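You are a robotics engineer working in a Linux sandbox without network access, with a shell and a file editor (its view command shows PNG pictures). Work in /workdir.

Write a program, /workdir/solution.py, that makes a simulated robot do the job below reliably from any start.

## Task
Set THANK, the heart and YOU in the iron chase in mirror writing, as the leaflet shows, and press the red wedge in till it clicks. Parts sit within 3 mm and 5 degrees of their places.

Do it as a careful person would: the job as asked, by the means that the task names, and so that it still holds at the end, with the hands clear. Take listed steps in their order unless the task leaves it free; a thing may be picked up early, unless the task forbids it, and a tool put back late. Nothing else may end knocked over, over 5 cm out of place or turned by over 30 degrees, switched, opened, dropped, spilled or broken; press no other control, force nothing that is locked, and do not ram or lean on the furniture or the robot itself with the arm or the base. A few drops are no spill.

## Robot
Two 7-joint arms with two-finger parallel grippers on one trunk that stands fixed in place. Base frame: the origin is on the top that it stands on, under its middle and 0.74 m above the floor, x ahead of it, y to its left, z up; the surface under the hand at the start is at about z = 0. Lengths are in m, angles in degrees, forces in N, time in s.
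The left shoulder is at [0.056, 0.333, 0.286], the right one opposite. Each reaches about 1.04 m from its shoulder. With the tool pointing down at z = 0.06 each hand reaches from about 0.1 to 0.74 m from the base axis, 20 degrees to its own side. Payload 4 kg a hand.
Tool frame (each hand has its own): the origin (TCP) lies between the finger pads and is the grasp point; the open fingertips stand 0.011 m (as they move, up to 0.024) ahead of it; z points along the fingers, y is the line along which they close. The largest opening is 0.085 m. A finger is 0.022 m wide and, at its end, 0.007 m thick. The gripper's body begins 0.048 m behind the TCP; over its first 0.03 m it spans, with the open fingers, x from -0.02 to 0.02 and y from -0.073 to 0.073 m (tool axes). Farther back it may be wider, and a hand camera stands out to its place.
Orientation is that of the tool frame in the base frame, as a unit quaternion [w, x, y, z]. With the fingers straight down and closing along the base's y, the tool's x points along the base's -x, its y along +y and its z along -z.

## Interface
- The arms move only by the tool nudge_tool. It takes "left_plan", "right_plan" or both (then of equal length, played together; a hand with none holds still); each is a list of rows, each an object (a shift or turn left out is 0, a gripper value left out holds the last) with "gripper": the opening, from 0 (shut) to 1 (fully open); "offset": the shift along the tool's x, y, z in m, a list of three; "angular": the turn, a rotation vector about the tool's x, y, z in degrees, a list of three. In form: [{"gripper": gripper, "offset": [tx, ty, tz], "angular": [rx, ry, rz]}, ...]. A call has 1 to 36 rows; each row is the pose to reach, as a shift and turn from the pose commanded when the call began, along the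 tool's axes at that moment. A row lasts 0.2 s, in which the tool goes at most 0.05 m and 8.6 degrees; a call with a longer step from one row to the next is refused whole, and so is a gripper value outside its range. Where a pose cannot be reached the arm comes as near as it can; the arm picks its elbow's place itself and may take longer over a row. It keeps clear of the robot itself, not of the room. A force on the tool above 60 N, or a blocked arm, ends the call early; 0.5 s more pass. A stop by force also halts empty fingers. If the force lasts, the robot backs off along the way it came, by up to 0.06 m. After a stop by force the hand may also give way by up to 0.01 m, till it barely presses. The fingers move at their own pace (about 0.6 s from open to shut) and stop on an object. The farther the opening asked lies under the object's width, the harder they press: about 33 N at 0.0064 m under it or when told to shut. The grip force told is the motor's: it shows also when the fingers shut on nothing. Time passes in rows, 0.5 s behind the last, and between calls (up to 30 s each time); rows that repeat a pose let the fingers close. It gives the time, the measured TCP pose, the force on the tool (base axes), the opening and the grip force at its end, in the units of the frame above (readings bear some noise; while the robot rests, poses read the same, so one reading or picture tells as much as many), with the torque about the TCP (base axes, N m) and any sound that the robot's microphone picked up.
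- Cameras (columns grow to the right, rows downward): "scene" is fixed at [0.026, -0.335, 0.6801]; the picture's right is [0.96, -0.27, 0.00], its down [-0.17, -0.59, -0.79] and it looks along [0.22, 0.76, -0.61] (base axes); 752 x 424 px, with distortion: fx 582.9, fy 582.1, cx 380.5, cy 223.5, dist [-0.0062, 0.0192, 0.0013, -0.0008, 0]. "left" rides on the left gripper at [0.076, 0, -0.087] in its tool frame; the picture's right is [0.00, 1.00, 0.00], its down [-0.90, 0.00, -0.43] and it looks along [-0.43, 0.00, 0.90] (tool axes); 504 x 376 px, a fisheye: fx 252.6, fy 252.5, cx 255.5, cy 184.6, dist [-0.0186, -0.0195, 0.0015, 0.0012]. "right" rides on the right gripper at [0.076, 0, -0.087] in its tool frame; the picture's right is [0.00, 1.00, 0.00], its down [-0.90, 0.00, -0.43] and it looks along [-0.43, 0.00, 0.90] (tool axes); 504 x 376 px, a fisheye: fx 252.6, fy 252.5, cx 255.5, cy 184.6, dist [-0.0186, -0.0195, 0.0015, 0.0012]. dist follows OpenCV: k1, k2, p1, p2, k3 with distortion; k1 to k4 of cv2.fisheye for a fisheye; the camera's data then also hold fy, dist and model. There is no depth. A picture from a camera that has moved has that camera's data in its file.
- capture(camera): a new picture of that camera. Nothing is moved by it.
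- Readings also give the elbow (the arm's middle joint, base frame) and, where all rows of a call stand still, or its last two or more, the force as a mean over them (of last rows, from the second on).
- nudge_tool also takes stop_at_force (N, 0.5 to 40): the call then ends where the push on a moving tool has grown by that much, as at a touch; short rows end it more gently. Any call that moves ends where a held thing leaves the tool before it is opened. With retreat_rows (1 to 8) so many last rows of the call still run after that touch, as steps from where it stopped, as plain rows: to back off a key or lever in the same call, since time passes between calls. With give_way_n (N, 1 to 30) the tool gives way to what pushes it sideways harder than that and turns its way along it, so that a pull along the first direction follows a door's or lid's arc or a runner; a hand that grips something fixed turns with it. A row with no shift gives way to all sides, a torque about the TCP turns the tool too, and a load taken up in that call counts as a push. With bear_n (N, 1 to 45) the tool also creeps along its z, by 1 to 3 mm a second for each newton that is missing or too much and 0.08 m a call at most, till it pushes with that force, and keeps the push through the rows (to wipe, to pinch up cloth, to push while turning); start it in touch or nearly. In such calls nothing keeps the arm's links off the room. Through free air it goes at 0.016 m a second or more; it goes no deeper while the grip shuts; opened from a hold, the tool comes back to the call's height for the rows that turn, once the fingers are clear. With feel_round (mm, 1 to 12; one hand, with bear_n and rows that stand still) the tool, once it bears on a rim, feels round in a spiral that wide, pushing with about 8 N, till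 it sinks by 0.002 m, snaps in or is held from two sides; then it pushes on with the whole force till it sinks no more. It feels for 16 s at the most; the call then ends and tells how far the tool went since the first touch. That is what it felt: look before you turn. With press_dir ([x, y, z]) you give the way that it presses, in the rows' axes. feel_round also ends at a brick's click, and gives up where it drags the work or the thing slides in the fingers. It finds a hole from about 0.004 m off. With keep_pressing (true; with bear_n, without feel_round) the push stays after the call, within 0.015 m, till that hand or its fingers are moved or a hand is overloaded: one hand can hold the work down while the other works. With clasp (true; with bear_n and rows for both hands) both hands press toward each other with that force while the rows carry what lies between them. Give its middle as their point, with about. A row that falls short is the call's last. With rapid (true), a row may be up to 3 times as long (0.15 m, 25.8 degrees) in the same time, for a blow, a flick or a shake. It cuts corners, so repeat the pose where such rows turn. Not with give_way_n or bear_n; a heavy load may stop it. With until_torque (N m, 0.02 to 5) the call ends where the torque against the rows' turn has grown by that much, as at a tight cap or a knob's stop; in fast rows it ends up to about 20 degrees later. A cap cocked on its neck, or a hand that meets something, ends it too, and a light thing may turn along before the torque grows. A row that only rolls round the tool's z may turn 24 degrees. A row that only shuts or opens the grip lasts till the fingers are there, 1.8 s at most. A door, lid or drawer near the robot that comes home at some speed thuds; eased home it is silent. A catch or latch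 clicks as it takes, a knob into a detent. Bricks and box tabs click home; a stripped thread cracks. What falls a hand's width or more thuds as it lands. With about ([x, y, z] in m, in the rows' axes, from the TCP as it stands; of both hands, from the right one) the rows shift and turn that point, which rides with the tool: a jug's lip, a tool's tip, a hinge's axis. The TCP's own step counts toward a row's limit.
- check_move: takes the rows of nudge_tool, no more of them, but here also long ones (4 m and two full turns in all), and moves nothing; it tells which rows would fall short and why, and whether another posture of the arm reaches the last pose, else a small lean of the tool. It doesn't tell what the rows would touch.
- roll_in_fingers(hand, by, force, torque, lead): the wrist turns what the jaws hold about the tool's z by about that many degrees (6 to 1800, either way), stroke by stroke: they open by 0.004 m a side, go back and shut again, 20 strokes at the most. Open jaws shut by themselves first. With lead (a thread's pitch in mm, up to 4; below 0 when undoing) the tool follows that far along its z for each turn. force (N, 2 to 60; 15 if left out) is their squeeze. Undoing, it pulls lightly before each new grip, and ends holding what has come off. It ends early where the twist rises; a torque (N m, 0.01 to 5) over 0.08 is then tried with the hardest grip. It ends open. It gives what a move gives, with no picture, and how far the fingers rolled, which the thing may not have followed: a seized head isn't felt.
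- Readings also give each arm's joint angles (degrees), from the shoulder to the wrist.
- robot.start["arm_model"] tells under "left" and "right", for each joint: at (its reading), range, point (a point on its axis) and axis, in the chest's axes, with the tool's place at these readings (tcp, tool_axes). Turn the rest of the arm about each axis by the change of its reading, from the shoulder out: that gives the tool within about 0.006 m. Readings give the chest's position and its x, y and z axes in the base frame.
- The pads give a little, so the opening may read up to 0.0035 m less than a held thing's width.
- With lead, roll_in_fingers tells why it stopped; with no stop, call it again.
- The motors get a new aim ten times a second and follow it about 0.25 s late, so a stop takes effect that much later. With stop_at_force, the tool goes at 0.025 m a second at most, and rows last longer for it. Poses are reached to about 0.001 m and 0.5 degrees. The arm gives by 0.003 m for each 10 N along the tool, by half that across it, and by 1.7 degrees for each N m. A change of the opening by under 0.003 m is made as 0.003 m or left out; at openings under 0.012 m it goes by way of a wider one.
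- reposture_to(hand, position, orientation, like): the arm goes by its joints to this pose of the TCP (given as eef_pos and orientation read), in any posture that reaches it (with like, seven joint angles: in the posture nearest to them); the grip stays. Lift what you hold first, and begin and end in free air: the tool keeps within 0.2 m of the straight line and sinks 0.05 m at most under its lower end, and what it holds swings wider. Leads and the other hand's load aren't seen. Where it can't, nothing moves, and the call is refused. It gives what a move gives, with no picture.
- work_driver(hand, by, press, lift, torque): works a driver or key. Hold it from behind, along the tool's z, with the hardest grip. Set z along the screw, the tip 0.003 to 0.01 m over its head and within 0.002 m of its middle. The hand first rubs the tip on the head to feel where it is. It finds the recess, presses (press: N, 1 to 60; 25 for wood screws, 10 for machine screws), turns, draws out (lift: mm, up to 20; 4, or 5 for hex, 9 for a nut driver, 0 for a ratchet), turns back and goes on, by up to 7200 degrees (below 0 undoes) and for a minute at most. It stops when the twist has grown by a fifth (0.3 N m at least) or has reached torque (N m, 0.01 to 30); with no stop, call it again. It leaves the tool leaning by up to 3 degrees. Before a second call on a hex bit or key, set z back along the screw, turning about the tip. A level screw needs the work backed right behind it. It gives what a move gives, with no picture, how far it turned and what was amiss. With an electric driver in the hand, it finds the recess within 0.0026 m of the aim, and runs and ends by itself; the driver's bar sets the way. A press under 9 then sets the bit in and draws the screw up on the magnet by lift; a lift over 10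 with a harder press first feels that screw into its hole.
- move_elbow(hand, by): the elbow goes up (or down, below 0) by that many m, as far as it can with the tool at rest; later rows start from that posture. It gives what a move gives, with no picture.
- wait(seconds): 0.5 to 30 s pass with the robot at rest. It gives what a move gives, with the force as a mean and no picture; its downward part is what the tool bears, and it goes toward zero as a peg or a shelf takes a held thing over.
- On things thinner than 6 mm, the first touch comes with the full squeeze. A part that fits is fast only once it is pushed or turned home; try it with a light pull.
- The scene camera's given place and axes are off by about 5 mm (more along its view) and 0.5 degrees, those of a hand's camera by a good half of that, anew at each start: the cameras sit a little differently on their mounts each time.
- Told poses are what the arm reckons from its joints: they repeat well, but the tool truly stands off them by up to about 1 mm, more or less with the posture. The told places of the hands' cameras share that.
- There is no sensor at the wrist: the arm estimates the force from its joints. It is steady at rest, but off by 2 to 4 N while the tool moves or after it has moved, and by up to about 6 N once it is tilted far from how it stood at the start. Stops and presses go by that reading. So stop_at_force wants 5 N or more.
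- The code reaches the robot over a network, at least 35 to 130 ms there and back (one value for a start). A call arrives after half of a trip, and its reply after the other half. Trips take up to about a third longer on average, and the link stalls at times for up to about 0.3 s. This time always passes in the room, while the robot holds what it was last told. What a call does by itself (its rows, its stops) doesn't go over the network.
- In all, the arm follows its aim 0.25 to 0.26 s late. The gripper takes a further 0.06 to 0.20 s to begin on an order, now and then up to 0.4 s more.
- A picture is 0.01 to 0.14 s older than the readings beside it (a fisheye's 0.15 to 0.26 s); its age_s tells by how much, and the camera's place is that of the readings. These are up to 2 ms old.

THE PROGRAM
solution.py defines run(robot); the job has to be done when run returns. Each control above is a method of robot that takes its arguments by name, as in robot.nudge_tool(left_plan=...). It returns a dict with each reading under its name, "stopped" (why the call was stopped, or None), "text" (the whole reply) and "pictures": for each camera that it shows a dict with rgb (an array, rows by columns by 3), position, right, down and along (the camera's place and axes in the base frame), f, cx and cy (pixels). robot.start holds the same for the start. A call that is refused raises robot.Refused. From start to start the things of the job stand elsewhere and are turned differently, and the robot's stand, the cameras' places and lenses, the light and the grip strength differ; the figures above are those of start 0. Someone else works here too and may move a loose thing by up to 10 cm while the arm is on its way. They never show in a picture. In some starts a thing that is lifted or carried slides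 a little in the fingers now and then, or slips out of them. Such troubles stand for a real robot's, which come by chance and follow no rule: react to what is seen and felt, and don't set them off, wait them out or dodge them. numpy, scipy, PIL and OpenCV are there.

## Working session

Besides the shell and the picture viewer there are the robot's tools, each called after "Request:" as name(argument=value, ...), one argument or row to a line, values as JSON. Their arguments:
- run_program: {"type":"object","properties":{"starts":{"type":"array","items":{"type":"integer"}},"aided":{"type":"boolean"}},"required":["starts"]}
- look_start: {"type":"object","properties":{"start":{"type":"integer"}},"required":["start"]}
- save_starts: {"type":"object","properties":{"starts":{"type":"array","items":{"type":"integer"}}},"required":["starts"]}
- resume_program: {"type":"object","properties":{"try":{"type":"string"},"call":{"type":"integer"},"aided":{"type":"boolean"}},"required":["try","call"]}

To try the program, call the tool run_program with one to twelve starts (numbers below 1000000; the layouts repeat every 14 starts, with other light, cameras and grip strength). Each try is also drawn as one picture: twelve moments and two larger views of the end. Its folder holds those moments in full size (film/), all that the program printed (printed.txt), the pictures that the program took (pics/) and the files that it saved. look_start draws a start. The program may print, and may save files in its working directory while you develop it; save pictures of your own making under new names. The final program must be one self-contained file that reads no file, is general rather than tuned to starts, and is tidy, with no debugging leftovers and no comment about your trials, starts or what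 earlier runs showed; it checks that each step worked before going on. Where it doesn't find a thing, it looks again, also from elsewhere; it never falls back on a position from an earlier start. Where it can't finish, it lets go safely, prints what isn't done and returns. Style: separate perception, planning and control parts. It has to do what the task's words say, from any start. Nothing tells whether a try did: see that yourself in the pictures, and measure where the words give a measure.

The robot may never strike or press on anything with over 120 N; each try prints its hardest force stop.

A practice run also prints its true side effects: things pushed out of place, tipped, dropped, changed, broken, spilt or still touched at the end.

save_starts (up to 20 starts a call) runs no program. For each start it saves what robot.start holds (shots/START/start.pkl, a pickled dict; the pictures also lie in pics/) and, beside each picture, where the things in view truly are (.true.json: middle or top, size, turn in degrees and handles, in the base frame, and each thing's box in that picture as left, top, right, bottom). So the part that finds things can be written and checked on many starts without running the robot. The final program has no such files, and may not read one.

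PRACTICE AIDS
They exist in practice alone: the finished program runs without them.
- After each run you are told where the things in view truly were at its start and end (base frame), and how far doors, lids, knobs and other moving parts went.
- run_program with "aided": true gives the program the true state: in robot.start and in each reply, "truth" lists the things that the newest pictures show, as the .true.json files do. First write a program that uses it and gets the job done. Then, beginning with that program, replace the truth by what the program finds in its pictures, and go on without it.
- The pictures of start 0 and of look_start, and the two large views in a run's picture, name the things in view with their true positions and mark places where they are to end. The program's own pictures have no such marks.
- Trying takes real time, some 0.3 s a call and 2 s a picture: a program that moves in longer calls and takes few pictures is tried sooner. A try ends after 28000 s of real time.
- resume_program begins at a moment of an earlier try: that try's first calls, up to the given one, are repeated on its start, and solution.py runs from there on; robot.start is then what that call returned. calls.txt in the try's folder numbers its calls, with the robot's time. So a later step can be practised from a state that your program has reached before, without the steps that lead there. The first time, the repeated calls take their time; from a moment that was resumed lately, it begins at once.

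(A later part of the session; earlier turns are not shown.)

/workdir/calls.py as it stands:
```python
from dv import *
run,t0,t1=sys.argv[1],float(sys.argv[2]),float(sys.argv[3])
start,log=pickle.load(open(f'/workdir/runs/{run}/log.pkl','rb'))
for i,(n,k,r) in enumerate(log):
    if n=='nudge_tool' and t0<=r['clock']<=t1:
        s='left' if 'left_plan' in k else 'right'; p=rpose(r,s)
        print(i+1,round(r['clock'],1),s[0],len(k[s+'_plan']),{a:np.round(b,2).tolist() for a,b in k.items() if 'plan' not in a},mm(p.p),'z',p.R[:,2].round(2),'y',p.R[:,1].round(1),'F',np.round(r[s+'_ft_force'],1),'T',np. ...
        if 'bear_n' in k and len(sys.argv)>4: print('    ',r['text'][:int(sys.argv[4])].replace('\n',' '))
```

Request:
run_program(
  starts=[42,43,45,47,49,51],
)

```text
start 42: the program ran to its end; ended at 724 s after 485 calls; force stops 0; side effects: none; picture: runs/014_start42/film.png
truly, at the start (base frame, m): letter t block middle [0.258, -0.004, 0.021], turned 74.0 degrees; letter h block middle [0.144, 0.192, 0.017], turned 111.0 degrees; letter a block middle [0.2, 0.304, 0.021], turned 112.0 degrees; letter n block middle [0.178, 0.461, 0.021], turned -108.0 degrees; letter k block middle [0.391, 0.551, 0.021], turned 169.0 degrees; heart block middle [0.338, 0.459, 0.021], turned 90.0 degrees; letter y block middle [0.272, 0.605, 0.021], turned 177.0 degrees; letter o block middle [0.17, 0.596, 0.021], turned -140.0 degrees; letter u block middle [0.23, 0.119, 0.021], turned 14.0 degrees; locking wedge middle [0.142, 0.136, 0.015], turned 114.0 degrees; letter s block middle [0.326, 0.115, 0.021], turned -87.0 degrees; letter e block middle [0.261, 0.555, 0.021], turned -2.0 degrees; wood type leaflet middle [0.5, 0.3, 0.133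], turned -90.0 degrees; iron chase middle [0.256, 0.3, 0.017], turned -90.0 degrees; wood type project board middle [0.276, 0.3, 0.005], turned -90.0 degrees; yellow rainbow t-shirt middle [0.294, -0.249, 0.033], its own corners (two of the hem, then the upper outer ends) [[0.228, -0.252, 0.002], [0.284, -0.254, 0.001], [0.322, -0.347, 0.001], [0.236, -0.171, 0.006]], the middle of its top edge [0.377, -0.255, 0.002], 20% lying open
truly, at the end (base frame, m): letter t block middle [0.257, 0.203, 0.026], turned -90.0 degrees; letter h block middle [0.256, 0.223, 0.026], turned 90.0 degrees; letter a block middle [0.256, 0.245, 0.026], turned -90.0 degrees; letter n block middle [0.257, 0.268, 0.026], turned 90.0 degrees; letter k block middle [0.257, 0.289, 0.026], turned -90.0 degrees; heart block middle [0.257, 0.313, 0.026], turned -90.0 degrees; letter y block middle [0.257, 0.337, 0.026], turned -90.0 degrees; letter o block middle [0.257, 0.359, 0.026], turned -90.0 degrees; letter u block middle [0.257, 0.379, 0.026], turned -90.0 degrees; locking wedge middle [0.257, 0.399, 0.024], turned 90.0 degrees; yellow rainbow t-shirt middle [0.294, -0.249, 0.033], its own corners (two of the hem, then the upper outer ends) [[0.228, -0.252, 0.002], [0.284, -0.254, 0.001], [0.322, -0.347, 0.001], [0.236, -0.171, 0.006]], the middle of its top edge [0.377, -0.255, 0.002], 20% lying open; letter e block middle [0.261, 0.555, 0.021], turned -2.0 degrees; iron chase middle [0.257, 0.3, 0.017], turned -90.0 degrees; wood type project board middle [0.276, 0.3, 0.005], turned -90.0 degrees
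The line is set and the wedge has clicked in.

start 43: the program ran to its end; ended at 556 s after 351 calls; force stops 0; side effects: none; picture: runs/014_start43/film.png
truly, at the start (base frame, m): letter t block middle [0.233, -0.053, 0.021], turned -177.0 degrees; letter h block middle [0.216, 0.032, 0.021], turned -9.0 degrees; letter a block middle [0.136, -0.009, 0.012], turned 122.0 degrees; letter n block middle [0.129, 0.335, 0.011], turned -51.0 degrees; letter k block middle [0.254, 0.346, 0.021], turned -91.0 degrees; heart block middle [0.333, 0.284, 0.021], turned 132.0 degrees; letter y block middle [0.133, 0.281, 0.014], turned -100.0 degrees; letter o block middle [0.137, 0.178, 0.012], turned -4.0 degrees; letter u block middle [0.201, 0.15, 0.021], turned 71.0 degrees; locking wedge middle [0.162, 0.042, 0.019], turned -9.0 degrees; pebble middle [0.722, 0.681, 0.199], turned -150.0 degrees; pebble middle [0.722, 0.68, 0.182], turned 140.0 degrees; pebble middle [0.722, 0.68, 0.166], turned 70.0 degrees; pebble middle [0.733, 0.714, 0.2], turned 170.0 degrees; pebble jar lid middle [0.75, 0.69, 0.265], turned -90.0 degrees; pebble middle [0.751, 0.659, 0.198], turned 50.0 degrees
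truly, at the end (base frame, m): letter t block middle [0.257, 0.102, 0.026], turned -90.0 degrees; letter h block middle [0.257, 0.122, 0.026], turned 90.0 degrees; letter a block middle [0.257, 0.144, 0.026], turned -90.0 degrees; letter n block middle [0.257, 0.167, 0.026], turned 90.0 degrees; letter k block middle [0.257, 0.188, 0.026], turned -90.0 degrees; heart block middle [0.257, 0.212, 0.026], turned -90.0 degrees; letter y block middle [0.283, -0.073, 0.021], turned -120.0 degrees; letter o block middle [0.137, 0.178, 0.012], turned -4.0 degrees; letter u block middle [0.201, 0.15, 0.021], turned 71.0 degrees; locking wedge middle [0.162, 0.042, 0.019], turned -9.0 degrees; yellow rainbow t-shirt middle [0.294, -0.349, 0.033], its own corners (two of the hem, then the upper outer ends) [[0.228, -0.352, 0.002], [0.284, -0.354, 0.001], [0.322, -0.447, 0.001], [0.236, -0.271, 0.006]], the middle of its top edge [0.377, -0.355, 0.002], 20% lying open; letter e block middle [0.261, 0.455, 0.021], turned -2.0 degrees; letter s block middle [0.326, 0.015, 0.021], turned -87.0 degrees
Going on after a mishap: Y slipped out of the fingers.
Stopped because Y can't be taken up. Not done: Y isn't set, O isn't set, U isn't set, wedge isn't set, the wedge hasn't clicked.

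start 45: the program ran to its end; ended at 630 s after 452 calls; force stops 0; side effects: none; picture: runs/014_start45/film.png
truly, at the start (base frame, m): letter t block middle [0.217, 0.077, 0.021], turned -33.0 degrees; letter h block middle [0.127, 0.147, 0.014], turned -106.0 degrees; letter a block middle [0.264, 0.089, 0.021], turned -134.0 degrees; letter n block middle [0.284, 0.483, 0.021], turned -132.0 degrees; letter k block middle [0.382, 0.59, 0.021], turned 65.0 degrees; heart block middle [0.342, 0.388, 0.021], turned 89.0 degrees; letter y block middle [0.309, 0.339, 0.021], turned -2.0 degrees; letter o block middle [0.222, 0.585, 0.021], turned 3.0 degrees; letter u block middle [0.391, 0.018, 0.021], turned 142.0 degrees; locking wedge middle [0.19, 0.256, 0.019], turned 22.0 degrees; letter s block middle [0.326, 0.115, 0.021], turned -87.0 degrees; wood type leaflet middle [0.504, 0.294, 0.133], turned -90.0 degrees; letter e block middle [0.261, 0.555, 0.021], turned -2.0 degrees; iron chase middle [0.256, 0.3, 0.017], turned -90.0 degrees; wood type project board middle [0.276, 0.3, 0.005], turned -90.0 degrees; yellow rainbow t-shirt middle [0.294, -0.249, 0.033], its own corners (two of the hem, then the upper outer ends) [[0.228, -0.252, 0.002], [0.284, -0.254, 0.001], [0.322, -0.347, 0.001], [0.236, -0.171, 0.006]], the middle of its top edge [0.377, -0.255, 0.002], 20% lying open
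truly, at the end (base frame, m): letter t block middle [0.256, 0.202, 0.026], turned -90.0 degrees; letter h block middle [0.256, 0.223, 0.026], turned -90.0 degrees; letter a block middle [0.255, 0.245, 0.026], turned -90.0 degrees; letter n block middle [0.256, 0.268, 0.026], turned -90.0 degrees; letter k block middle [0.256, 0.289, 0.026], turned -90.0 degrees; heart block middle [0.256, 0.313, 0.026], turned -90.0 degrees; letter y block middle [0.256, 0.337, 0.026], turned -90.0 degrees; letter o block middle [0.255, 0.358, 0.026], turned 90.0 degrees; letter u block middle [0.255, 0.379, 0.026], turned -90.0 degrees; locking wedge middle [0.256, 0.398, 0.024], turned -90.0 degrees; yellow rainbow t-shirt middle [0.294, -0.249, 0.033], its own corners (two of the hem, then the upper outer ends) [[0.228, -0.252, 0.002], [0.284, -0.254, 0.001], [0.322, -0.347, 0.001], [0.236, -0.171, 0.006]], the middle of its top edge [0.377, -0.255, 0.002], 20% lying open; letter e block middle [0.261, 0.555, 0.021], turned -2.0 degrees; iron chase middle [0.256, 0.3, 0.017], turned -90.0 degrees; wood type project board middle [0.276, 0.3, 0.005], turned -90.0 degrees
The line is set and the wedge has clicked in.

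start 47: the program ran to its end; ended at 850 s after 602 calls; force stops 0; side effects: none; picture: runs/014_start47/film.png
truly, at the start (base frame, m): letter t block middle [0.117, 0.052, 0.012], turned -13.0 degrees; letter h block middle [0.278, 0.071, 0.021], turned 47.0 degrees; letter a block middle [0.368, 0.016, 0.021], turned 15.0 degrees; letter n block middle [0.273, 0.46, 0.021], turned 34.0 degrees; letter k block middle [0.198, 0.595, 0.021], turned 149.0 degrees; heart block middle [0.326, 0.485, 0.021], turned -87.0 degrees; letter y block middle [0.163, 0.323, 0.021], turned 164.0 degrees; letter o block middle [0.171, 0.478, 0.021], turned 24.0 degrees; letter u block middle [0.13, 0.197, 0.01], turned 102.0 degrees; locking wedge middle [0.171, 0.239, 0.019], turned -109.0 degrees; crystal middle [0.754, 0.631, 0.18], turned -126.0 degrees; crystal middle [0.756, 0.556, 0.17], turned -65.0 degrees; letter s block middle [0.326, 0.115, 0.021], turned -87.0 degrees; letter e block middle [0.261, 0.555, 0.021], turned -2.0 degrees; pebble middle [0.722, 0.781, 0.199], turned -150.0 degrees; pebble middle [0.722, 0.78, 0.182], turned 140.0 degrees
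truly, at the end (base frame, m): letter t block middle [0.255, 0.202, 0.026], turned -90.0 degrees; letter h block middle [0.255, 0.223, 0.026], turned 90.0 degrees; letter a block middle [0.255, 0.245, 0.026], turned -90.0 degrees; letter n block middle [0.255, 0.268, 0.026], turned -90.0 degrees; letter k block middle [0.255, 0.289, 0.026], turned -90.0 degrees; heart block middle [0.255, 0.313, 0.026], turned -90.0 degrees; letter y block middle [0.255, 0.337, 0.026], turned -90.0 degrees; letter o block middle [0.255, 0.359, 0.026], turned 90.0 degrees; letter u block middle [0.255, 0.379, 0.026], turned -90.0 degrees; locking wedge middle [0.255, 0.398, 0.024], turned -90.0 degrees; yellow rainbow t-shirt middle [0.294, -0.249, 0.033], its own corners (two of the hem, then the upper outer ends) [[0.228, -0.252, 0.002], [0.284, -0.254, 0.001], [0.322, -0.347, 0.001], [0.236, -0.171, 0.006]], the middle of its top edge [0.377, -0.255, 0.002], 20% lying open; letter e block middle [0.261, 0.555, 0.021], turned -2.0 degrees; iron chase middle [0.255, 0.3, 0.017], turned -90.0 degrees; wood type project board middle [0.276, 0.3, 0.005], turned -90.0 degrees
Going on after a mishap: O slipped out of the fingers.
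Going on after a mishap: O slipped out of the fingers.
Going on after a mishap: the arm was stopped on its way.
The line is set and the wedge has clicked in.

start 49: the program ran to its end; ended at 880 s after 614 calls; force stops 0; side effects: none; picture: runs/014_start49/film.png
truly, at the start (base frame, m): letter t block middle [0.242, -0.056, 0.021], turned 24.0 degrees; letter h block middle [0.141, 0.173, 0.016], turned 105.0 degrees; letter a block middle [0.129, 0.058, 0.014], turned -81.0 degrees; letter n block middle [0.211, 0.535, 0.011], turned 120.0 degrees; letter k block middle [0.143, 0.232, 0.012], turned -11.0 degrees; heart block middle [0.334, 0.248, 0.021], turned -132.0 degrees; letter y block middle [0.134, 0.298, 0.011], turned -118.0 degrees; letter o block middle [0.201, 0.389, 0.021], turned 136.0 degrees; letter u block middle [0.241, 0.022, 0.021], turned -71.0 degrees; locking wedge middle [0.131, 0.097, 0.009], turned 11.0 degrees; letter s block middle [0.326, 0.015, 0.021], turned -87.0 degrees; wood type leaflet middle [0.5, 0.2, 0.133], turned -90.0 degrees; letter e block middle [0.261, 0.455, 0.021], turned -2.0 degrees; iron chase middle [0.256, 0.2, 0.017], turned -90.0 degrees; wood type project board middle [0.276, 0.2, 0.005], turned -90.0 degrees; pebble middle [0.722, 0.681, 0.199], turned -150.0 degrees
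truly, at the end (base frame, m): letter t block middle [0.256, 0.102, 0.026], turned -90.0 degrees; letter h block middle [0.256, 0.122, 0.026], turned -90.0 degrees; letter a block middle [0.256, 0.145, 0.026], turned -90.0 degrees; letter n block middle [0.256, 0.167, 0.026], turned 90.0 degrees; letter k block middle [0.256, 0.189, 0.026], turned -90.0 degrees; heart block middle [0.256, 0.212, 0.026], turned -90.0 degrees; letter y block middle [0.256, 0.236, 0.026], turned -90.0 degrees; letter o block middle [0.256, 0.258, 0.026], turned 90.0 degrees; letter u block middle [0.256, 0.279, 0.026], turned -90.0 degrees; locking wedge middle [0.256, 0.298, 0.024], turned -90.0 degrees; yellow rainbow t-shirt middle [0.294, -0.349, 0.033], its own corners (two of the hem, then the upper outer ends) [[0.228, -0.352, 0.002], [0.284, -0.354, 0.001], [0.322, -0.447, 0.001], [0.236, -0.271, 0.006]], the middle of its top edge [0.377, -0.355, 0.002], 20% lying open; letter e block middle [0.261, 0.455, 0.021], turned -2.0 degrees; letter s block middle [0.326, 0.015, 0.021], turned -87.0 degrees
The line is set and the wedge has clicked in.

start 51: the program ran to its end; ended at 615 s after 520 calls; force stops 0; side effects: none; picture: runs/014_start51/film.png
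truly, at the start (base frame, m): letter t block middle [0.127, 0.008, 0.012], turned 170.0 degrees; letter h block middle [0.13, 0.348, 0.011], turned -11.0 degrees; letter a block middle [0.324, 0.074, 0.021], turned -103.0 degrees; letter n block middle [0.2, 0.337, 0.021], turned -177.0 degrees; letter k block middle [0.2, 0.148, 0.021], turned -12.0 degrees; heart block middle [0.351, 0.167, 0.021], turned -71.0 degrees; letter y block middle [0.28, 0.454, 0.021], turned -144.0 degrees; letter o block middle [0.185, 0.428, 0.021], turned 99.0 degrees; letter u block middle [0.296, 0.016, 0.021], turned -72.0 degrees; locking wedge middle [0.392, 0.012, 0.019], turned -128.0 degrees; wood type leaflet middle [0.5, 0.3, 0.133], turned -90.0 degrees; letter e block middle [0.261, 0.555, 0.021], turned -2.0 degrees; letter s block middle [0.326, 0.115, 0.021], turned -87.0 degrees; iron chase middle [0.256, 0.3, 0.017], turned -90.0 degrees; wood type project board middle [0.276, 0.3, 0.005], turned -90.0 degrees; crystal middle [0.757, 0.441, 0.167], turned -157.0 degrees
truly, at the end (base frame, m): letter t block middle [0.256, 0.202, 0.026], turned -90.0 degrees; letter h block middle [0.256, 0.222, 0.026], turned -90.0 degrees; letter a block middle [0.256, 0.245, 0.026], turned -90.0 degrees; letter n block middle [0.256, 0.267, 0.026], turned -90.0 degrees; letter k block middle [0.256, 0.289, 0.026], turned -90.0 degrees; heart block middle [0.256, 0.312, 0.026], turned -90.0 degrees; letter y block middle [0.257, 0.336, 0.026], turned -90.0 degrees; letter o block middle [0.257, 0.358, 0.026], turned 90.0 degrees; letter u block middle [0.257, 0.378, 0.026], turned -90.0 degrees; locking wedge middle [0.256, 0.398, 0.024], turned -90.0 degrees; yellow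 rainbow t-shirt middle [0.294, -0.249, 0.033], its own corners (two of the hem, then the upper outer ends) [[0.228, -0.252, 0.002], [0.284, -0.254, 0.001], [0.322, -0.347, 0.001], [0.236, -0.171, 0.006]], the middle of its top edge [0.377, -0.255, 0.002], 20% lying open; letter e block middle [0.261, 0.555, 0.021], turned -2.0 degrees; iron chase middle [0.256, 0.3, 0.017], turned -90.0 degrees; wood type project board middle [0.276, 0.3, 0.005], turned -90.0 degrees
Going on after a mishap: the arm was stopped on its way.
The line is set and the wedge has clicked in.
```

```bash
cd /workdir && awk '$1>=330' runs/014_start43/log.txt | cut -c1-210 | grep -v "over rim\|slid:" | tail -120
```

```text
333 step: N[232.0, 4.0, 20.0] up[-1.0, 0.0, 0.0] y3 L9 left w28 tilt 45>45 to N[351.0, -85.0, 20.0] up[0.0, 0.0, 1.0] y-30 L9
340 confirm: N d[0.0, 0.3, 1.1] r[0.6, -0.0, -0.0] miss0.03 vis0.90
340 identify: N[232.0, 4.0, 20.0] up[-1.0, -0.0, -0.0] y-176 L9 n4 miss0.03 rival H 1.11
347 picked: N err[0.5, -0.3, 0.6] short0.5 w28.1
353 hold: N d[-0.4, -0.0, -0.1] r[-0.0, -1.3, -0.0] cost 46/53
357 stopped: left [0.9, -0.6, 2.7] F[1.5, 0.3, 0.6] stopped in row 10 (left hand): the force on the tool changed by as much as was asked; the commanded pose now l
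357 touch: err[0.9, -0.6, 1.7] a0.3 F[1.5, 0.3, 0.6] [] 
361 confirm: N d[-0.5, 0.2, -0.0] r[-0.0, 0.0, 0.5] miss0.09 vis0.95
361 identify: N[351.0, -85.0, 20.0] up[0.0, -0.0, 1.0] y-29 L9 n1 miss0.08 rival H 2.24
361 action: --- N pieces whKSEUOTHYAN
369 step: N[351.0, -85.0, 20.0] up[-0.0, 0.0, 1.0] y-29 L9 right w28 tilt 0>0 to N[257.0, 168.0, 26.0] up[0.0, 0.0, 1.0] y90 L14
371 confirm: N d[0.1, 0.5, -0.0] r[0.0, -0.0, -0.8] miss0.02 vis0.95
371 identify: N[352.0, -85.0, 20.0] up[0.0, -0.0, 1.0] y-30 L9 n2 miss0.05 rival H 2.38
377 picked: N err[-0.3, 0.9, 0.8] short1.2 w28.1
383 hold: N d[0.4, 0.0, -0.3] r[-0.0, -4.0, -0.0] cost 38/40
383 chase: d[0.0, -0.1, 0.0] r[0.0, 0.0, 0.0] share0.84
388 entry: err[-0.4, -0.4, 0.7] a0.1 F[-4.2, -1.6, 2.7] [0.0, 0.0025] 
393 confirm: N d[0.5, -0.6, -0.0] r[-0.0, -0.0, 0.0] miss0.22 vis0.93
393 identify: N[257.0, 170.0, 26.0] up[0.0, 0.0, 1.0] y90 L14 n1 miss0.23 rival H 1.33
393 action: --- K pieces whKSEUOTHYAN
393 step: K[255.0, 346.0, 20.0] up[0.0, 0.0, 1.0] y-91 L9 right w28 tilt 6>6 to K[257.0, 189.0, 26.0] up[0.0, 0.0, 1.0] y-90 L14
396 confirm: K d[0.3, -0.2, 0.0] r[0.0, 0.0, 0.0] miss0.06 vis0.95
396 identify: K[255.0, 346.0, 20.0] up[0.0, 0.0, 1.0] y-91 L9 n4 miss0.07 rival N 2.61
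403 picked: K err[0.0, -0.4, 0.2] short0.4 w28.1
406 hold: K d[0.0, -0.0, 0.0] r[-0.0, 3.8, -0.0] cost 30/30
406 chase: d[-0.4, -0.2, 0.0] r[0.0, 0.0, 0.0] share0.87
411 entry: err[-0.2, 0.4, 0.5] a0.3 F[-2.0, -0.4, 0.6] [0.0, 0.0025] 
416 confirm: K d[-0.7, 0.3, 0.0] r[0.0, -0.0, 0.0] miss0.17 vis0.93
416 identify: K[257.0, 190.0, 26.0] up[-0.0, 0.0, 1.0] y-90 L14 n1 miss0.17 rival T 1.59
416 action: --- heart pieces whSEUOTHYANK
416 step: heart[334.0, 284.0, 20.0] up[0.0, 0.0, 1.0] y132 L9 right w28 tilt 0>0 to heart[256.0, 213.0, 26.0] up[0.0, 0.0, 1.0] y-90 L14
422 confirm: heart d[0.3, 0.2, 0.0] r[0.0, 0.0, 0.2] miss0.02 vis0.96
422 identify: heart[334.0, 284.0, 20.0] up[0.0, 0.0, 1.0] y132 L9 n4 miss0.01 rival heart 4.55
428 picked: heart err[0.3, -0.9, 0.3] short0.5 w28.1
436 hold: heart d[0.6, 0.0, 0.4] r[-0.0, -6.7, 0.0] cost 95/106
436 chase: d[0.2, 0.4, 0.0] r[0.0, 0.0, -0.0] share0.79
441 entry: err[-0.4, 0.5, 0.3] a0.2 F[-1.3, -1.8, 2.4] [0.0, 0.0025] 
446 confirm: heart d[0.7, 0.2, 0.0] r[0.0, 0.0, -1.1] miss0.10 vis0.94
446 identify: heart[257.0, 213.0, 26.0] up[0.0, 0.0, 1.0] y-89 L14 n1 miss0.10 rival heart 1.39
446 action: --- Y pieces wSEUOTHYANKh
454 step: Y[278.0, -71.0, 23.0] up[0.0, 1.0, 0.0] y-120 L9 left w22 tilt 45>45 to Y[231.0, 5.0, 20.0] up[0.0, 0.0, 1.0] y-60 L9
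461 confirm: Y d[0.6, 0.0, 0.7] r[0.0, -0.4, 0.0] miss0.01 vis1.00
461 identify: Y[278.0, -71.0, 23.0] up[0.0, 1.0, 0.0] y-122 L9 n4 miss0.03 rival Y 2.27
468 picked: Y err[-0.0, 0.1, 0.3] short0.9 w22.4
473 identify: heart[286.0, -283.0, 14.0] up[0.0, 1.0, 0.0] y-45 L0 n1 miss0.57 rival heart 1.00
473 hold: Y d[0.0, -0.3, 1.5] r[-28.8, 0.0, -0.0] cost 71/141
478 stopped: left [-0.5, -0.2, 11.2] F[-0.8, 0.2, 0.2] stopped in row 10 (left hand): the force on the tool changed by as much as was asked; the commanded pose now l
478 touch: err[-0.5, -0.2, 8.2] a0.1 F[-0.8, 0.2, 0.2] [] 
479 stopped: left [-0.0, -0.1, 11.2] F[-0.8, 0.3, -0.2] stopped in row 3 (left hand): the force on the tool changed by as much as was asked; the commanded pose now li
479 touch: err[-0.0, -0.1, 8.2] a0.1 F[-0.8, 0.3, -0.2] [] 
484 hold: Y d[0.0, 0.7, -0.9] r[16.1, 0.0, -0.0] cost 102/112
488 stopped: left [0.5, 0.8, 11.0] F[-0.2, 2.2, 0.7] stopped in row 10 (left hand): the force on the tool changed by as much as was asked; the commanded pose now l
488 touch: err[0.5, 0.8, 8.0] a0.2 F[-0.2, 2.2, 0.7] [] 
491 identify: Y[278.0, -70.0, 7.0] up[0.1, -1.0, 0.1] y57 LNone n1 miss0.14 rival T 1.01
491 confirm: Y d[0.3, 7.6, 0.0] r[-0.0, 0.0, -0.3] miss0.03 vis0.94
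491 identify: Y[283.0, -73.0, 20.0] up[-0.0, 0.0, 1.0] y-120 L9 n1 miss0.03 rival T 2.94
491 action: --- Y pieces wSEUOTHANKhYY?
491 step: Y[283.0, -73.0, 20.0] up[0.0, -0.0, 1.0] y-120 L9 none
491 action: --- Y pieces wSEUOTHANKhY?Y?
498 confirm: Y d[-0.7, 0.1, 0.0] r[0.0, -0.0, 0.4] miss0.02 vis0.95
498 identify: Y[283.0, -73.0, 20.0] up[-0.0, 0.0, 1.0] y-120 L9 n2 miss0.03 rival T 2.69
498 action: --- Y pieces wSEUOTHANKhYY?
498 step: Y[283.0, -73.0, 20.0] up[0.0, -0.0, 1.0] y-119 L9 none
498 step: Y[278.0, -70.0, 7.0] up[0.1, -1.0, 0.1] y57 LNone none
498 action: --- Y pieces wSEUOTHANKhY?Y?
503 confirm: Y d[0.0, -0.1, -0.0] r[-0.0, 0.0, -0.2] miss0.02 vis0.95
503 identify: Y[283.0, -73.0, 20.0] up[-0.0, 0.0, 1.0] y-120 L9 n2 miss0.03 rival T 2.66
503 action: --- Y pieces wSEUOTHANKhYY?
503 step: Y[283.0, -73.0, 20.0] up[0.0, -0.0, 1.0] y-120 L9 none
503 step: Y[278.0, -70.0, 7.0] up[0.1, -1.0, 0.1] y57 LNone none
503 action: --- Y pieces wSEUOTHANKhY?Y?
509 confirm: Y d[-0.0, 0.0, 0.0] r[0.0, -0.0, 0.2] miss0.02 vis0.95
509 identify: Y[283.0, -73.0, 20.0] up[-0.0, 0.0, 1.0] y-120 L9 n2 miss0.03 rival T 2.69
509 action: --- Y pieces wSEUOTHANKhYY?
509 step: Y[283.0, -73.0, 20.0] up[0.0, -0.0, 1.0] y-120 L9 none
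509 step: Y[278.0, -70.0, 7.0] up[0.1, -1.0, 0.1] y57 LNone none
509 action: --- Y pieces wSEUOTHANKhY?Y?
514 confirm: Y d[-0.1, -0.0, 0.0] r[-0.0, 0.0, -0.1] miss0.02 vis0.95
514 identify: Y[283.0, -73.0, 20.0] up[-0.0, 0.0, 1.0] y-120 L9 n2 miss0.03 rival T 2.65
514 action: --- Y pieces wSEUOTHANKhYY?
514 step: Y[283.0, -73.0, 20.0] up[0.0, -0.0, 1.0] y-120 L9 none
514 step: Y[278.0, -70.0, 7.0] up[0.1, -1.0, 0.1] y57 LNone none
514 action: --- Y pieces wSEUOTHANKhY?Y?
520 confirm: Y d[0.0, 0.1, 0.0] r[0.0, -0.0, 0.6] miss0.02 vis0.95
520 identify: Y[283.0, -73.0, 20.0] up[-0.0, 0.0, 1.0] y-120 L9 n2 miss0.03 rival T 2.66
520 action: --- Y pieces wSEUOTHANKhYY?
520 step: Y[284.0, -73.0, 20.0] up[0.0, -0.0, 1.0] y-119 L9 none
520 step: Y[278.0, -70.0, 7.0] up[0.1, -1.0, 0.1] y57 LNone none
520 action: --- Y pieces wSEUOTHANKhY?Y?
526 confirm: Y d[-0.0, -0.3, -0.0] r[-0.0, 0.0, -0.4] miss0.03 vis0.95
526 identify: Y[283.0, -73.0, 20.0] up[-0.0, 0.0, 1.0] y-120 L9 n2 miss0.03 rival T 2.72
526 action: --- Y pieces wSEUOTHANKhYY?
526 step: Y[283.0, -73.0, 20.0] up[0.0, -0.0, 1.0] y-120 L9 none
526 step: Y[278.0, -70.0, 7.0] up[0.1, -1.0, 0.1] y57 LNone none
526 action: --- Y pieces wSEUOTHANKhY?Y?
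531 confirm: Y d[0.0, 0.0, 0.0] r[0.0, 0.0, 0.0] miss0.02 vis0.95
531 identify: Y[283.0, -73.0, 20.0] up[-0.0, 0.0, 1.0] y-120 L9 n2 miss0.03 rival T 2.72
531 action: --- Y pieces wSEUOTHANKhYY?
531 step: Y[283.0, -73.0, 20.0] up[0.0, -0.0, 1.0] y-120 L9 none
531 step: Y[278.0, -70.0, 7.0] up[0.1, -1.0, 0.1] y57 LNone none
531 action: --- Y pieces wSEUOTHANKhY?Y?
537 confirm: Y d[0.0, 0.0, 0.0] r[0.0, 0.0, 0.0] miss0.03 vis0.95
537 identify: Y[283.0, -73.0, 20.0] up[-0.0, 0.0, 1.0] y-120 L9 n2 miss0.03 rival T 2.68
537 action: --- Y pieces wSEUOTHANKhYY?
537 step: Y[283.0, -73.0, 20.0] up[0.0, -0.0, 1.0] y-120 L9 none
537 step: Y[278.0, -70.0, 7.0] up[0.1, -1.0, 0.1] y57 LNone none
537 action: --- Y pieces wSEUOTHANKhY?Y?
542 confirm: Y d[0.0, 0.0, 0.0] r[0.0, 0.0, 0.0] miss0.02 vis0.95
542 identify: Y[283.0, -73.0, 20.0] up[-0.0, 0.0, 1.0] y-120 L9 n2 miss0.03 rival T 2.71
542 action: --- Y pieces wSEUOTHANKhYY?
542 step: Y[283.0, -73.0, 20.0] up[0.0, -0.0, 1.0] y-120 L9 none
542 step: Y[278.0, -70.0, 7.0] up[0.1, -1.0, 0.1] y57 LNone none
542 action: --- Y pieces wSEUOTHANKhY?Y?
548 confirm: Y d[0.0, 0.0, 0.0] r[0.0, 0.0, 0.0] miss0.02 vis0.95
548 identify: Y[283.0, -73.0, 20.0] up[-0.0, 0.0, 1.0] y-120 L9 n2 miss0.03 rival T 2.68
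548 action: --- Y pieces wSEUOTHANKhYY?
```

View /workdir/runs/014_start43/film.png

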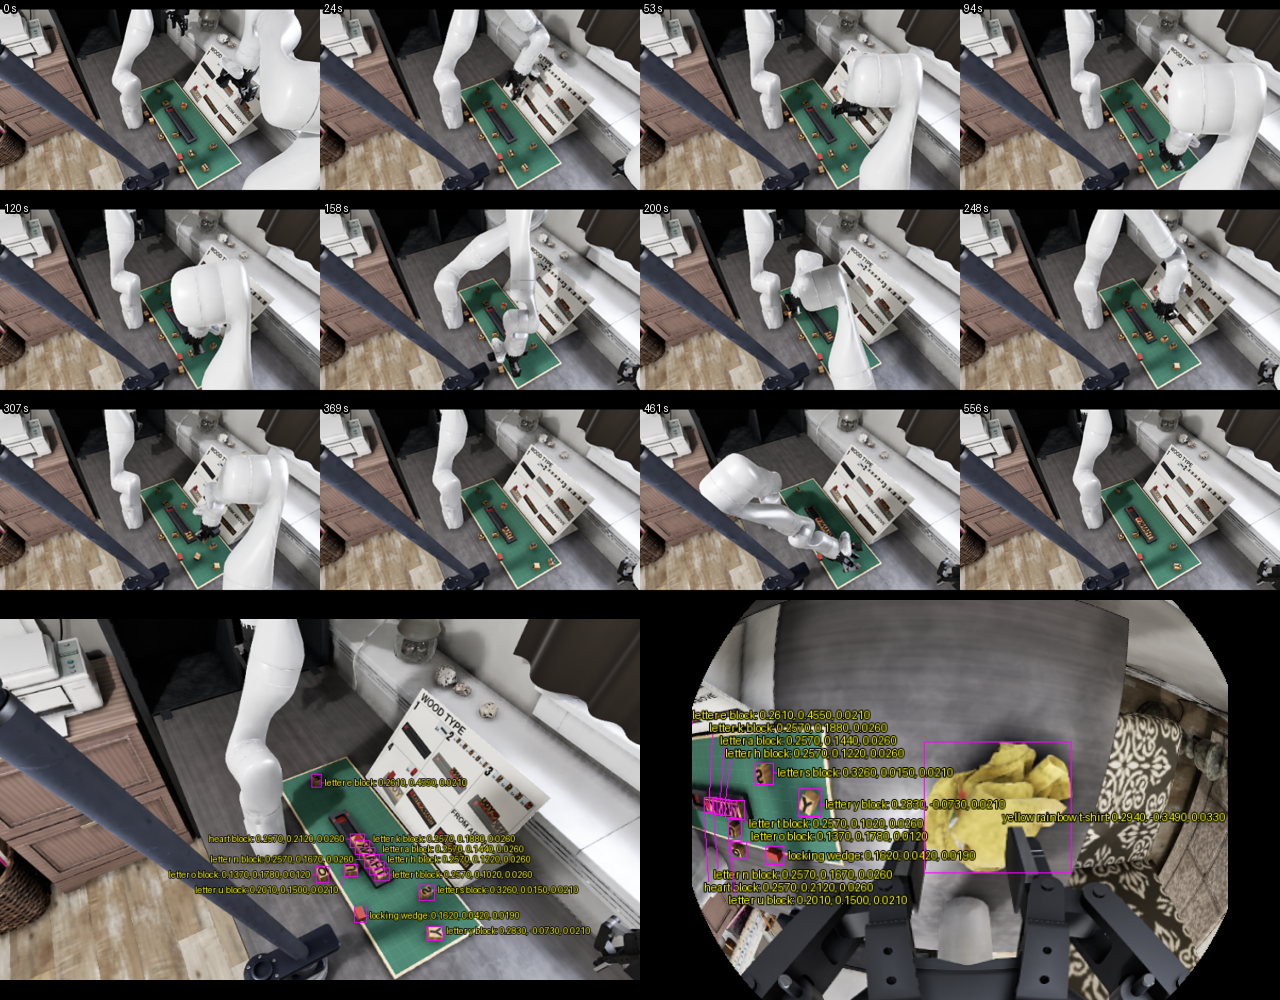

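```bash
cd /workdir && for s in 42 43 45 47 49 51; do echo "== $s"; grep -h "hold:\|check:" runs/014_start$s/log.txt | awk '{ if ($2=="check:") print; else { split($NF,c,"/"); if (c[1]<0.8*c[2]) print } }' | cut -c1-200; grep "stopped:" runs/014_start$s/log.txt | grep -v "changed by as much" | cut -c1-220; grep "pressed\|on wedge\|line:" runs/014_start$s/log.txt | cut -c1-260; grep -c "step:" runs/014_start$s/log.txt; done
```

```text
== 42
203 hold: A d[0.0, 1.4, 1.0] r[-4.2, 0.0, 0.0] cost 28/72
294 hold: N d[-0.5, 0.0, -0.3] r[0.0, -1.0, -0.0] cost 35/45
331 hold: K d[1.0, 0.0, 0.4] r[0.0, 5.3, -0.0] cost 17/38
394 hold: heart d[-0.5, 0.0, 0.3] r[0.0, -0.5, 0.0] cost 22/28
459 hold: Y d[-0.0, 0.5, 0.3] r[-11.9, -0.0, 0.0] cost 32/52
490 hold: Y d[-1.2, -0.0, -0.8] r[0.0, -3.6, -0.0] cost 58/100
530 hold: O d[-0.0, 0.3, 0.2] r[-3.9, 0.0, -0.0] cost 13/20
562 hold: O d[-0.9, 0.0, -0.5] r[0.0, -1.2, 0.0] cost 24/41
589 hold: U d[-0.5, -0.0, -0.3] r[0.0, 0.8, -0.0] cost 31/41
660 hold: wedge d[0.0, -0.7, 0.5] r[18.7, -0.0, 0.0] cost 36/60
606 line: wedge[261.9, -114.3] T[-0.7, 0.4] H[-0.3, 0.3] A[-0.1, 0.1] N[-0.4, 0.4] K[-0.3, 0.5] heart[-1.3, 0.1] Y[-0.9, 0.3] O[-1.3, 0.2] U[-2.2, 0.2]
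700 on wedge: err[0.3, -0.0, 1.3] a0.3 F[0.4, 0.0, 2.9] [] 
703 pressed: err[0.6, 1.1, 0.8] a0.5 F[-2.0, -7.4, 19.3] [20.0] 
705 pressed: err[0.3, 0.9, -0.4] a0.5 F[-2.9, -12.8, 30.1] [30.0] snap
714 line: T[-0.2, 0.6] H[0.1, 0.2] A[0.1, -0.0] N[0.1, 0.4] K[0.2, 0.4] heart[-0.8, 0.1] Y[-0.1, 0.1] O[-0.7, 0.1] U[-0.6, 0.0] wedge[-1.1, 0.0]
18
== 43
104 hold: T d[0.7, 0.0, 0.5] r[0.0, -3.1, -0.0] cost 28/41
130 hold: H d[0.9, -0.0, 0.7] r[0.0, 1.6, -0.0] cost 14/33
204 hold: Y d[-0.0, 0.4, 0.3] r[-9.4, -0.0, 0.0] cost 19/29
473 hold: Y d[0.0, -0.3, 1.5] r[-28.8, 0.0, -0.0] cost 71/141
246 stopped: left [-8.5, -359.6, 29.8] F[1.6, 1.2, -1.1] stopped in row 7 (left hand): the held thing left the tool; the commanded pose is now the measured one
32
== 45
102 hold: T d[-0.6, -0.0, -0.4] r[0.0, -5.9, 0.0] cost 31/46
134 hold: H d[0.0, -3.9, 0.6] r[-5.2, -0.0, -0.0] cost 27/122
179 hold: A d[-1.4, 0.0, -1.0] r[0.0, -3.1, 0.0] cost 83/124
212 hold: N d[-0.0, 0.0, 0.0] r[-5.8, -0.0, -0.0] cost 16/23
276 hold: K d[0.9, -0.0, -0.7] r[0.0, -5.6, 0.0] cost 21/39
380 hold: heart d[0.2, -0.0, -0.2] r[0.0, -8.5, 0.0] cost 24/38
441 hold: Y d[0.3, 0.0, -0.4] r[0.0, 5.3, -0.0] cost 35/48
528 hold: O d[-0.5, 0.0, -0.3] r[-0.0, 1.1, 0.0] cost 23/32
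574 line: wedge[141.3, -66.2] T[-0.8, 0.0] H[-0.4, -0.3] A[-0.0, -0.4] N[-0.1, -0.3] K[-0.0, 0.0] heart[-0.5, -0.3] Y[-0.1, -0.2] O[-0.3, -0.5] U[-0.5, -0.6]
609 on wedge: err[0.4, 1.0, 2.6] a0.6 F[-0.8, -1.4, 0.9] [] 
611 pressed: err[0.7, 1.4, 1.4] a0.8 F[-3.3, -9.3, 20.0] [20.0] snap
620 line: T[-0.7, 0.0] H[-0.1, -0.4] A[-0.0, -0.4] N[0.1, -0.3] K[0.3, 0.0] heart[0.2, -0.3] Y[0.1, -0.1] O[-0.3, -0.4] U[-0.3, -0.5] wedge[-0.6, 0.2]
18
== 47
130 hold: H d[0.7, -0.0, 0.5] r[0.0, 2.3, 0.0] cost 20/32
193 hold: N d[0.5, 0.0, 0.6] r[-0.0, -1.2, 0.0] cost 17/26
203 hold: N d[-5.2, 0.0, -6.2] r[-0.0, -1.1, -0.0] cost 36/298
230 hold: N d[1.4, 0.0, -1.0] r[-0.0, 0.1, -0.0] cost 44/95
266 hold: K d[2.0, 0.0, -1.5] r[0.0, -5.4, -0.0] cost 12/78
460 hold: T d[0.8, -0.0, -2.2] r[-0.0, -4.4, 0.0] cost 23/53
508 hold: U d[-3.4, -0.0, 0.6] r[-0.0, 7.0, -0.0] cost 34/131
597 hold: O d[-1.0, -0.0, -0.9] r[0.0, -5.1, -0.0] cost 42/64
670 hold: O d[-1.0, 0.0, 1.4] r[0.0, 6.7, 0.0] cost 66/113
778 hold: U d[0.8, -0.0, 0.3] r[-0.0, 1.1, -0.0] cost 22/35
431 stopped: left [41.8, 327.6, 0.4] F[-0.1, 0.2, -0.1] stopped in row 4 (left hand): the held thing left the tool; the commanded pose is now the measured one
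625 stopped: right [0.2, -1.0, 0.5] F[-0.6, 2.0, 2.0] stopped in row 2 (right hand): the held thing left the tool; the commanded pose is now the measured one
626 stopped: right [-72.1, 745.7, -149.9] F[-0.3, 2.6, -0.6] stopped in row 1 (right hand): the held thing left the tool; the commanded pose is now the measured one
795 line: wedge[159.0, -84.3] H[-0.1, -0.1] A[0.2, -0.3] N[0.1, -0.4] K[0.1, -0.1] heart[-0.1, -0.5] Y[0.1, -0.5] T[-0.3, -0.2] O[-0.3, -0.3] U[-0.3, -0.5]
829 on wedge: err[0.7, 0.5, 2.3] a0.3 F[-1.5, 3.6, 1.8] [] 
831 pressed: err[1.1, 2.2, 0.7] a0.7 F[-1.3, -4.2, 20.1] [20.0] snap
840 line: H[-0.7, -0.3] A[-0.5, -0.4] N[-0.4, -0.3] K[-0.4, -0.3] heart[-0.3, -0.5] Y[-0.2, -0.5] T[-1.1, -0.1] O[-0.8, -0.4] U[-0.4, -0.5] wedge[-0.7, -0.1]
26
== 49
110 hold: T d[0.1, 0.0, -0.1] r[0.0, -16.9, 0.0] cost 26/50
114 hold: T d[0.4, 0.0, -0.5] r[-0.0, 13.2, -0.0] cost 16/37
132 hold: T d[-0.2, -0.0, 0.1] r[-0.0, -2.0, -0.0] cost 10/13
172 hold: H d[-0.0, 1.2, -0.9] r[0.2, 0.0, -0.0] cost 47/67
320 hold: Y d[0.4, 0.9, 0.0] r[-0.0, -0.0, 31.3] cost 23/40
482 hold: A d[-0.7, 0.0, -0.6] r[0.0, 1.1, 0.0] cost 30/39
552 hold: A d[0.0, -1.4, 0.3] r[-1.3, -0.0, -0.0] cost 81/113
608 hold: N d[0.5, 0.0, -0.4] r[0.0, 1.2, 0.0] cost 31/44
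632 hold: K d[-0.6, -0.0, -0.3] r[0.0, -0.7, 0.0] cost 32/43
679 hold: Y d[-2.3, -0.0, -1.6] r[0.0, -3.3, -0.0] cost 69/160
684 hold: Y d[1.3, -0.0, 0.8] r[0.0, 3.8, -0.0] cost 38/94
704 hold: Y d[-1.4, -0.0, -1.0] r[-0.0, -5.7, -0.0] cost 90/128
785 hold: wedge d[-1.8, -0.0, -2.6] r[-0.0, -47.8, -0.0] cost 46/100
789 hold: wedge d[3.5, -0.0, 0.5] r[0.0, 25.2, -0.0] cost 59/220
765 line: wedge[201.2, -125.6] H[-0.5, -0.1] T[-1.1, -0.0] A[-0.1, 0.3] N[0.0, 0.1] K[0.1, -0.1] heart[0.2, -0.1] Y[0.1, -0.2] O[-0.7, -0.0] U[-1.1, -0.4]
859 on wedge: err[0.3, 0.1, 1.9] a0.2 F[0.0, 2.4, 0.3] [] 
861 pressed: err[0.8, 2.4, 0.6] a0.5 F[-1.3, -5.2, 20.0] [20.0] snap
870 line: H[-0.8, -0.3] T[-1.4, -0.0] A[-0.3, 0.2] N[-0.4, 0.1] K[-0.1, -0.1] heart[0.1, -0.0] Y[0.0, -0.1] O[-0.7, 0.0] U[-1.3, -0.4] wedge[-1.0, 0.1]
31
== 51
100 hold: T d[-0.5, -0.0, -0.3] r[0.0, -4.5, -0.0] cost 24/33
149 hold: H d[0.6, 0.0, -0.3] r[0.0, -3.3, -0.0] cost 24/33
320 hold: H d[-0.2, 0.0, 0.0] r[-0.0, 0.8, 0.0] cost 21/28
502 hold: Y d[-1.0, -0.0, -0.7] r[0.0, -3.2, -0.0] cost 62/87
547 hold: U d[-0.9, 0.0, -0.4] r[-0.0, 0.2, 0.0] cost 29/54
143 stopped: right [-0.2, -0.3, -38.2] F[2.2, 1.7, 1.1] None
144 stopped: right [0.1, 0.1, -48.3] F[2.2, 1.6, 1.0] None
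563 line: wedge[385.7, 136.6] T[-0.8, -0.4] H[0.1, -0.1] A[0.4, -0.3] N[0.3, -0.2] K[0.4, 0.4] heart[0.1, -0.3] Y[0.8, 0.0] O[-0.1, 0.1] U[-1.1, 0.1]
595 on wedge: err[-0.0, 1.2, 2.6] a0.2 F[1.3, 0.7, 2.3] [] 
597 pressed: err[-0.1, 2.4, 1.0] a0.3 F[-4.3, -6.9, 21.1] [20.0] snap
605 line: T[-0.8, -0.4] H[0.0, -0.2] A[0.3, -0.5] N[0.3, -0.3] K[0.5, 0.3] heart[0.3, -0.2] Y[0.4, 0.2] O[-0.4, 0.2] U[-0.3, 0.2] wedge[-0.8, 0.0]
14
```

```bash
cd /workdir && echo 51; awk '$1>=125 && $1<=165' runs/014_start51/log.txt | cut -c1-200; python3 calls.py 014_start51 134 150 400; echo 47; awk '$1>=180 && $1<=285' runs/014_start47/log.txt | cut -c1-170
```

```text
51
130 confirm: Y d[0.0, -0.7, -0.6] r[-1.9, 0.0, 0.0] miss0.05 vis0.98
130 identify: H[129.0, 348.0, 11.0] up[-1.0, 0.0, 0.0] y0 L0 n4 miss0.04 rival K 0.93
130 action: --- H pieces whH?YONSEKAUT
130 step: H[129.0, 348.0, 11.0] up[-1.0, 0.0, 0.0] y0 L0 right w28 tilt 30>30 to H[260.0, 105.0, 20.0] up[-1.0, 0.0, 0.0] y0 L9
135 confirm: H d[0.0, 0.1, -0.9] r[2.9, 0.0, 0.0] miss0.05 vis0.98
135 identify: H[129.0, 348.0, 11.0] up[-1.0, 0.0, 0.0] y0 L0 n4 miss0.03 rival K 0.98
142 picked: H err[0.2, 0.2, 0.6] short0.6 w28.1
143 stopped: right [-0.2, -0.3, -38.2] F[2.2, 1.7, 1.1] None
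144 stopped: right [0.1, 0.1, -48.3] F[2.2, 1.6, 1.0] None
149 hold: H d[0.6, 0.0, -0.3] r[0.0, -3.3, -0.0] cost 24/33
152 touch: err[0.3, 0.4, 0.4] a0.2 F[-1.8, -0.5, 8.4] [] 
156 confirm: H d[0.0, 0.9, -0.3] r[-1.8, 0.0, 0.0] miss0.01 vis0.93
156 identify: H[261.0, 105.0, 20.0] up[-1.0, -0.0, -0.0] y33 L9 n1 miss0.01 rival K 0.88
156 action: --- H pieces whYONSEKAUTH?
164 gone: H[261.0, 105.0, 20.0] up[-1.0, -0.0, -0.0] y33 L9 [0.16]
164 identify: O[247.0, 105.0, 19.0] up[1.0, 0.0, 0.0] y0 L9 n1 miss0.41 rival T 1.00
164 action: --- H pieces whYONSEKAUT
79 135.0 r 4 {} [142.1, 347.0, 77.2] z [-0.5   0.07 -0.87] y [-0.2 -1.   0. ] F [0.  0.1 0.7] T [-0.11 -0.11 -0.03] w 39.9  
81 137.6 r 2 {} [142.1, 347.0, 77.2] z [-0.5   0.07 -0.87] y [-0.2 -1.   0. ] F [0.1 0.  0.7] T [-0.09 -0.09 -0.03] w 39.9  
82 140.4 r 9 {'stop_at_force': 7} [141.5, 346.8, 31.9] z [-0.5   0.07 -0.86] y [-0.2 -1.   0. ] F [0.1 2.2 0.3] T [-0.25 -0.13  0.24] w 39.9  
83 141.3 r 2 {} [141.5, 346.6, 32.2] z [-0.49  0.09 -0.87] y [-0.2 -1.  -0. ] F [0.3 0.4 1.6] T [-0.04 -0.12  0.01] w 39.9  
84 142.5 r 1 {} [141.5, 346.6, 32.2] z [-0.49  0.09 -0.87] y [-0.2 -1.  -0. ] F [0.1 0.4 1.7] T [-0.05 -0.13  0.02] w 28.1  
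85 143.4 r 2 {} [141.1, 346.1, 47.4] z [-0.49  0.09 -0.87] y [-0.2 -1.  -0. ] F [2.2 1.7 1.1] T [-0.3   0.19  0.11] w 28.1  
86 144.2 r 4 {} [141.2, 346.2, 47.3] z [-0.49  0.09 -0.87] y [-0.2 -1.  -0. ] F [2.2 1.6 1. ] T [-0.29  0.18  0.1 ] w 28.1  
88 148.7 r 12 {} [272.2, 105.5, 86.1] z [-0.5  -0.   -0.87] y [ 0. -1.  0.] F [1.3 0.6 3.4] T [-0.05 -0.1  -0.04] w 28.1  
90 150.0 r 2 {} [273.2, 105.0, 85.9] z [-0.5  -0.   -0.87] y [ 0. -1.  0.] F [-0.1  1.5  3.9] T [-0.17 -0.32  0.15] w 28.1  
47
180 step: N[272.0, 460.0, 20.0] up[0.0, 0.0, 1.0] y-147 L9 left w28 tilt 15>15 to N[200.0, 120.0, 20.0] up[0.0, 0.0, 1.0] y180 L9
183 confirm: N d[0.7, 0.3, 0.0] r[0.0, 0.0, 0.2] miss0.11 vis0.95
183 identify: N[272.0, 460.0, 20.0] up[0.0, 0.0, 1.0] y-146 L9 n4 miss0.11 rival H 1.54
189 picked: N err[0.5, 0.2, 0.1] short0.7 w28.0
193 hold: N d[0.5, 0.0, 0.6] r[-0.0, -1.2, 0.0] cost 17/26
197 stopped: left [-0.4, -0.1, 13.8] F[1.0, -1.2, 2.0] stopped in row 9 (left hand): the force on the tool changed by as much as was asked; the commanded pose now li
197 touch: err[-0.4, -0.1, 12.8] a0.1 F[1.0, -1.2, 2.0] [] 
198 stopped: left [-0.1, -0.2, 14.3] F[1.8, -0.9, 3.9] stopped in row 2 (left hand): the force on the tool changed by as much as was asked; the commanded pose now li
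198 touch: err[-0.1, -0.2, 13.3] a0.1 F[1.8, -0.9, 3.9] [] 
203 hold: N d[-5.2, 0.0, -6.2] r[-0.0, -1.1, -0.0] cost 36/298
207 stopped: left [0.1, 0.7, 10.1] F[-0.4, 0.6, 3.0] stopped in row 10 (left hand): the force on the tool changed by as much as was asked; the commanded pose now l
207 touch: err[0.1, 0.7, 7.1] a0.3 F[-0.4, 0.6, 3.0] [] 
210 confirm: N d[4.9, -0.1, -0.0] r[-0.0, 0.0, -1.5] miss0.09 vis0.93
210 identify: N[200.0, 126.0, 20.0] up[-0.0, 0.0, 1.0] y89 L9 n1 miss0.10 rival H 1.33
210 action: --- N pieces w?hYST?KO?ETHAN
216 step: N[200.0, 126.0, 20.0] up[0.0, -0.0, 1.0] y89 L9 right w28 tilt 0>0 to N[255.0, 268.0, 26.0] up[0.0, 0.0, 1.0] y90 L14
220 confirm: N d[-1.4, 0.4, 0.0] r[-0.0, 0.0, -0.4] miss0.14 vis0.95
220 identify: N[200.0, 125.0, 20.0] up[-0.0, 0.0, 1.0] y89 L9 n2 miss0.13 rival H 1.34
227 picked: N err[-0.8, -0.1, 0.3] short0.5 w28.0
230 hold: N d[1.4, 0.0, -1.0] r[-0.0, 0.1, -0.0] cost 44/95
230 chase: d[0.0, -0.3, 0.0] r[0.0, 0.0, -0.1] share0.93
234 over rim: err[0.6, 0.1, 1.1] a0.4 F[0.1, 0.6, -0.2] [] 
235 entry: err[1.1, -0.1, 1.5] a0.6 F[2.3, 1.9, 0.8] [0.0, 0.0025] 
236 slid: err[1.0, 0.2, 0.5] a0.6 F[2.2, 3.1, -0.9] [] 
239 confirm: N d[1.4, 0.7, 0.0] r[0.0, -0.0, -1.1] miss0.15 vis0.93
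239 identify: N[255.0, 270.0, 26.0] up[0.0, -0.0, 1.0] y89 L14 n1 miss0.15 rival U 1.64
239 action: --- K pieces w?hYST?KO?ETHAN
247 step: K[198.0, 595.0, 20.0] up[0.0, 0.0, 1.0] y150 L9 left w28 tilt 0>0 to K[245.0, 45.0, 20.0] up[0.0, 0.0, 1.0] y-90 L9
250 confirm: K d[-1.5, -0.0, 0.0] r[0.0, 0.0, 0.1] miss0.09 vis0.96
250 identify: K[198.0, 595.0, 20.0] up[0.0, 0.0, 1.0] y150 L9 n4 miss0.08 rival Y 1.87
257 picked: K err[0.9, 0.7, 0.0] short0.5 w28.0
266 hold: K d[2.0, 0.0, -1.5] r[0.0, -5.4, -0.0] cost 12/78
270 stopped: left [-0.2, -0.9, 4.4] F[0.5, -1.5, 2.3] stopped in row 10 (left hand): the force on the tool changed by as much as was asked; the commanded pose now l
270 touch: err[-0.2, -0.9, 1.4] a0.4 F[0.5, -1.5, 2.3] [] 
273 confirm: K d[-1.4, -0.1, 0.0] r[0.0, 0.0, 0.3] miss0.06 vis0.95
273 identify: K[245.0, 45.0, 20.0] up[-0.0, -0.0, 1.0] y-89 L9 n1 miss0.07 rival K 3.09
273 action: --- K pieces w?hYST?O?ETHANK
279 step: K[245.0, 45.0, 20.0] up[0.0, 0.0, 1.0] y-89 L9 right w28 tilt 0>0 to K[255.0, 289.0, 25.0] up[0.0, 0.0, 1.0] y-90 L14
283 confirm: K d[0.5, -0.8, -0.0] r[-0.0, -0.0, -0.4] miss0.09 vis0.95
283 identify: K[245.0, 45.0, 20.0] up[-0.0, -0.0, 1.0] y-89 L9 n2 miss0.09 rival O 2.89
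```

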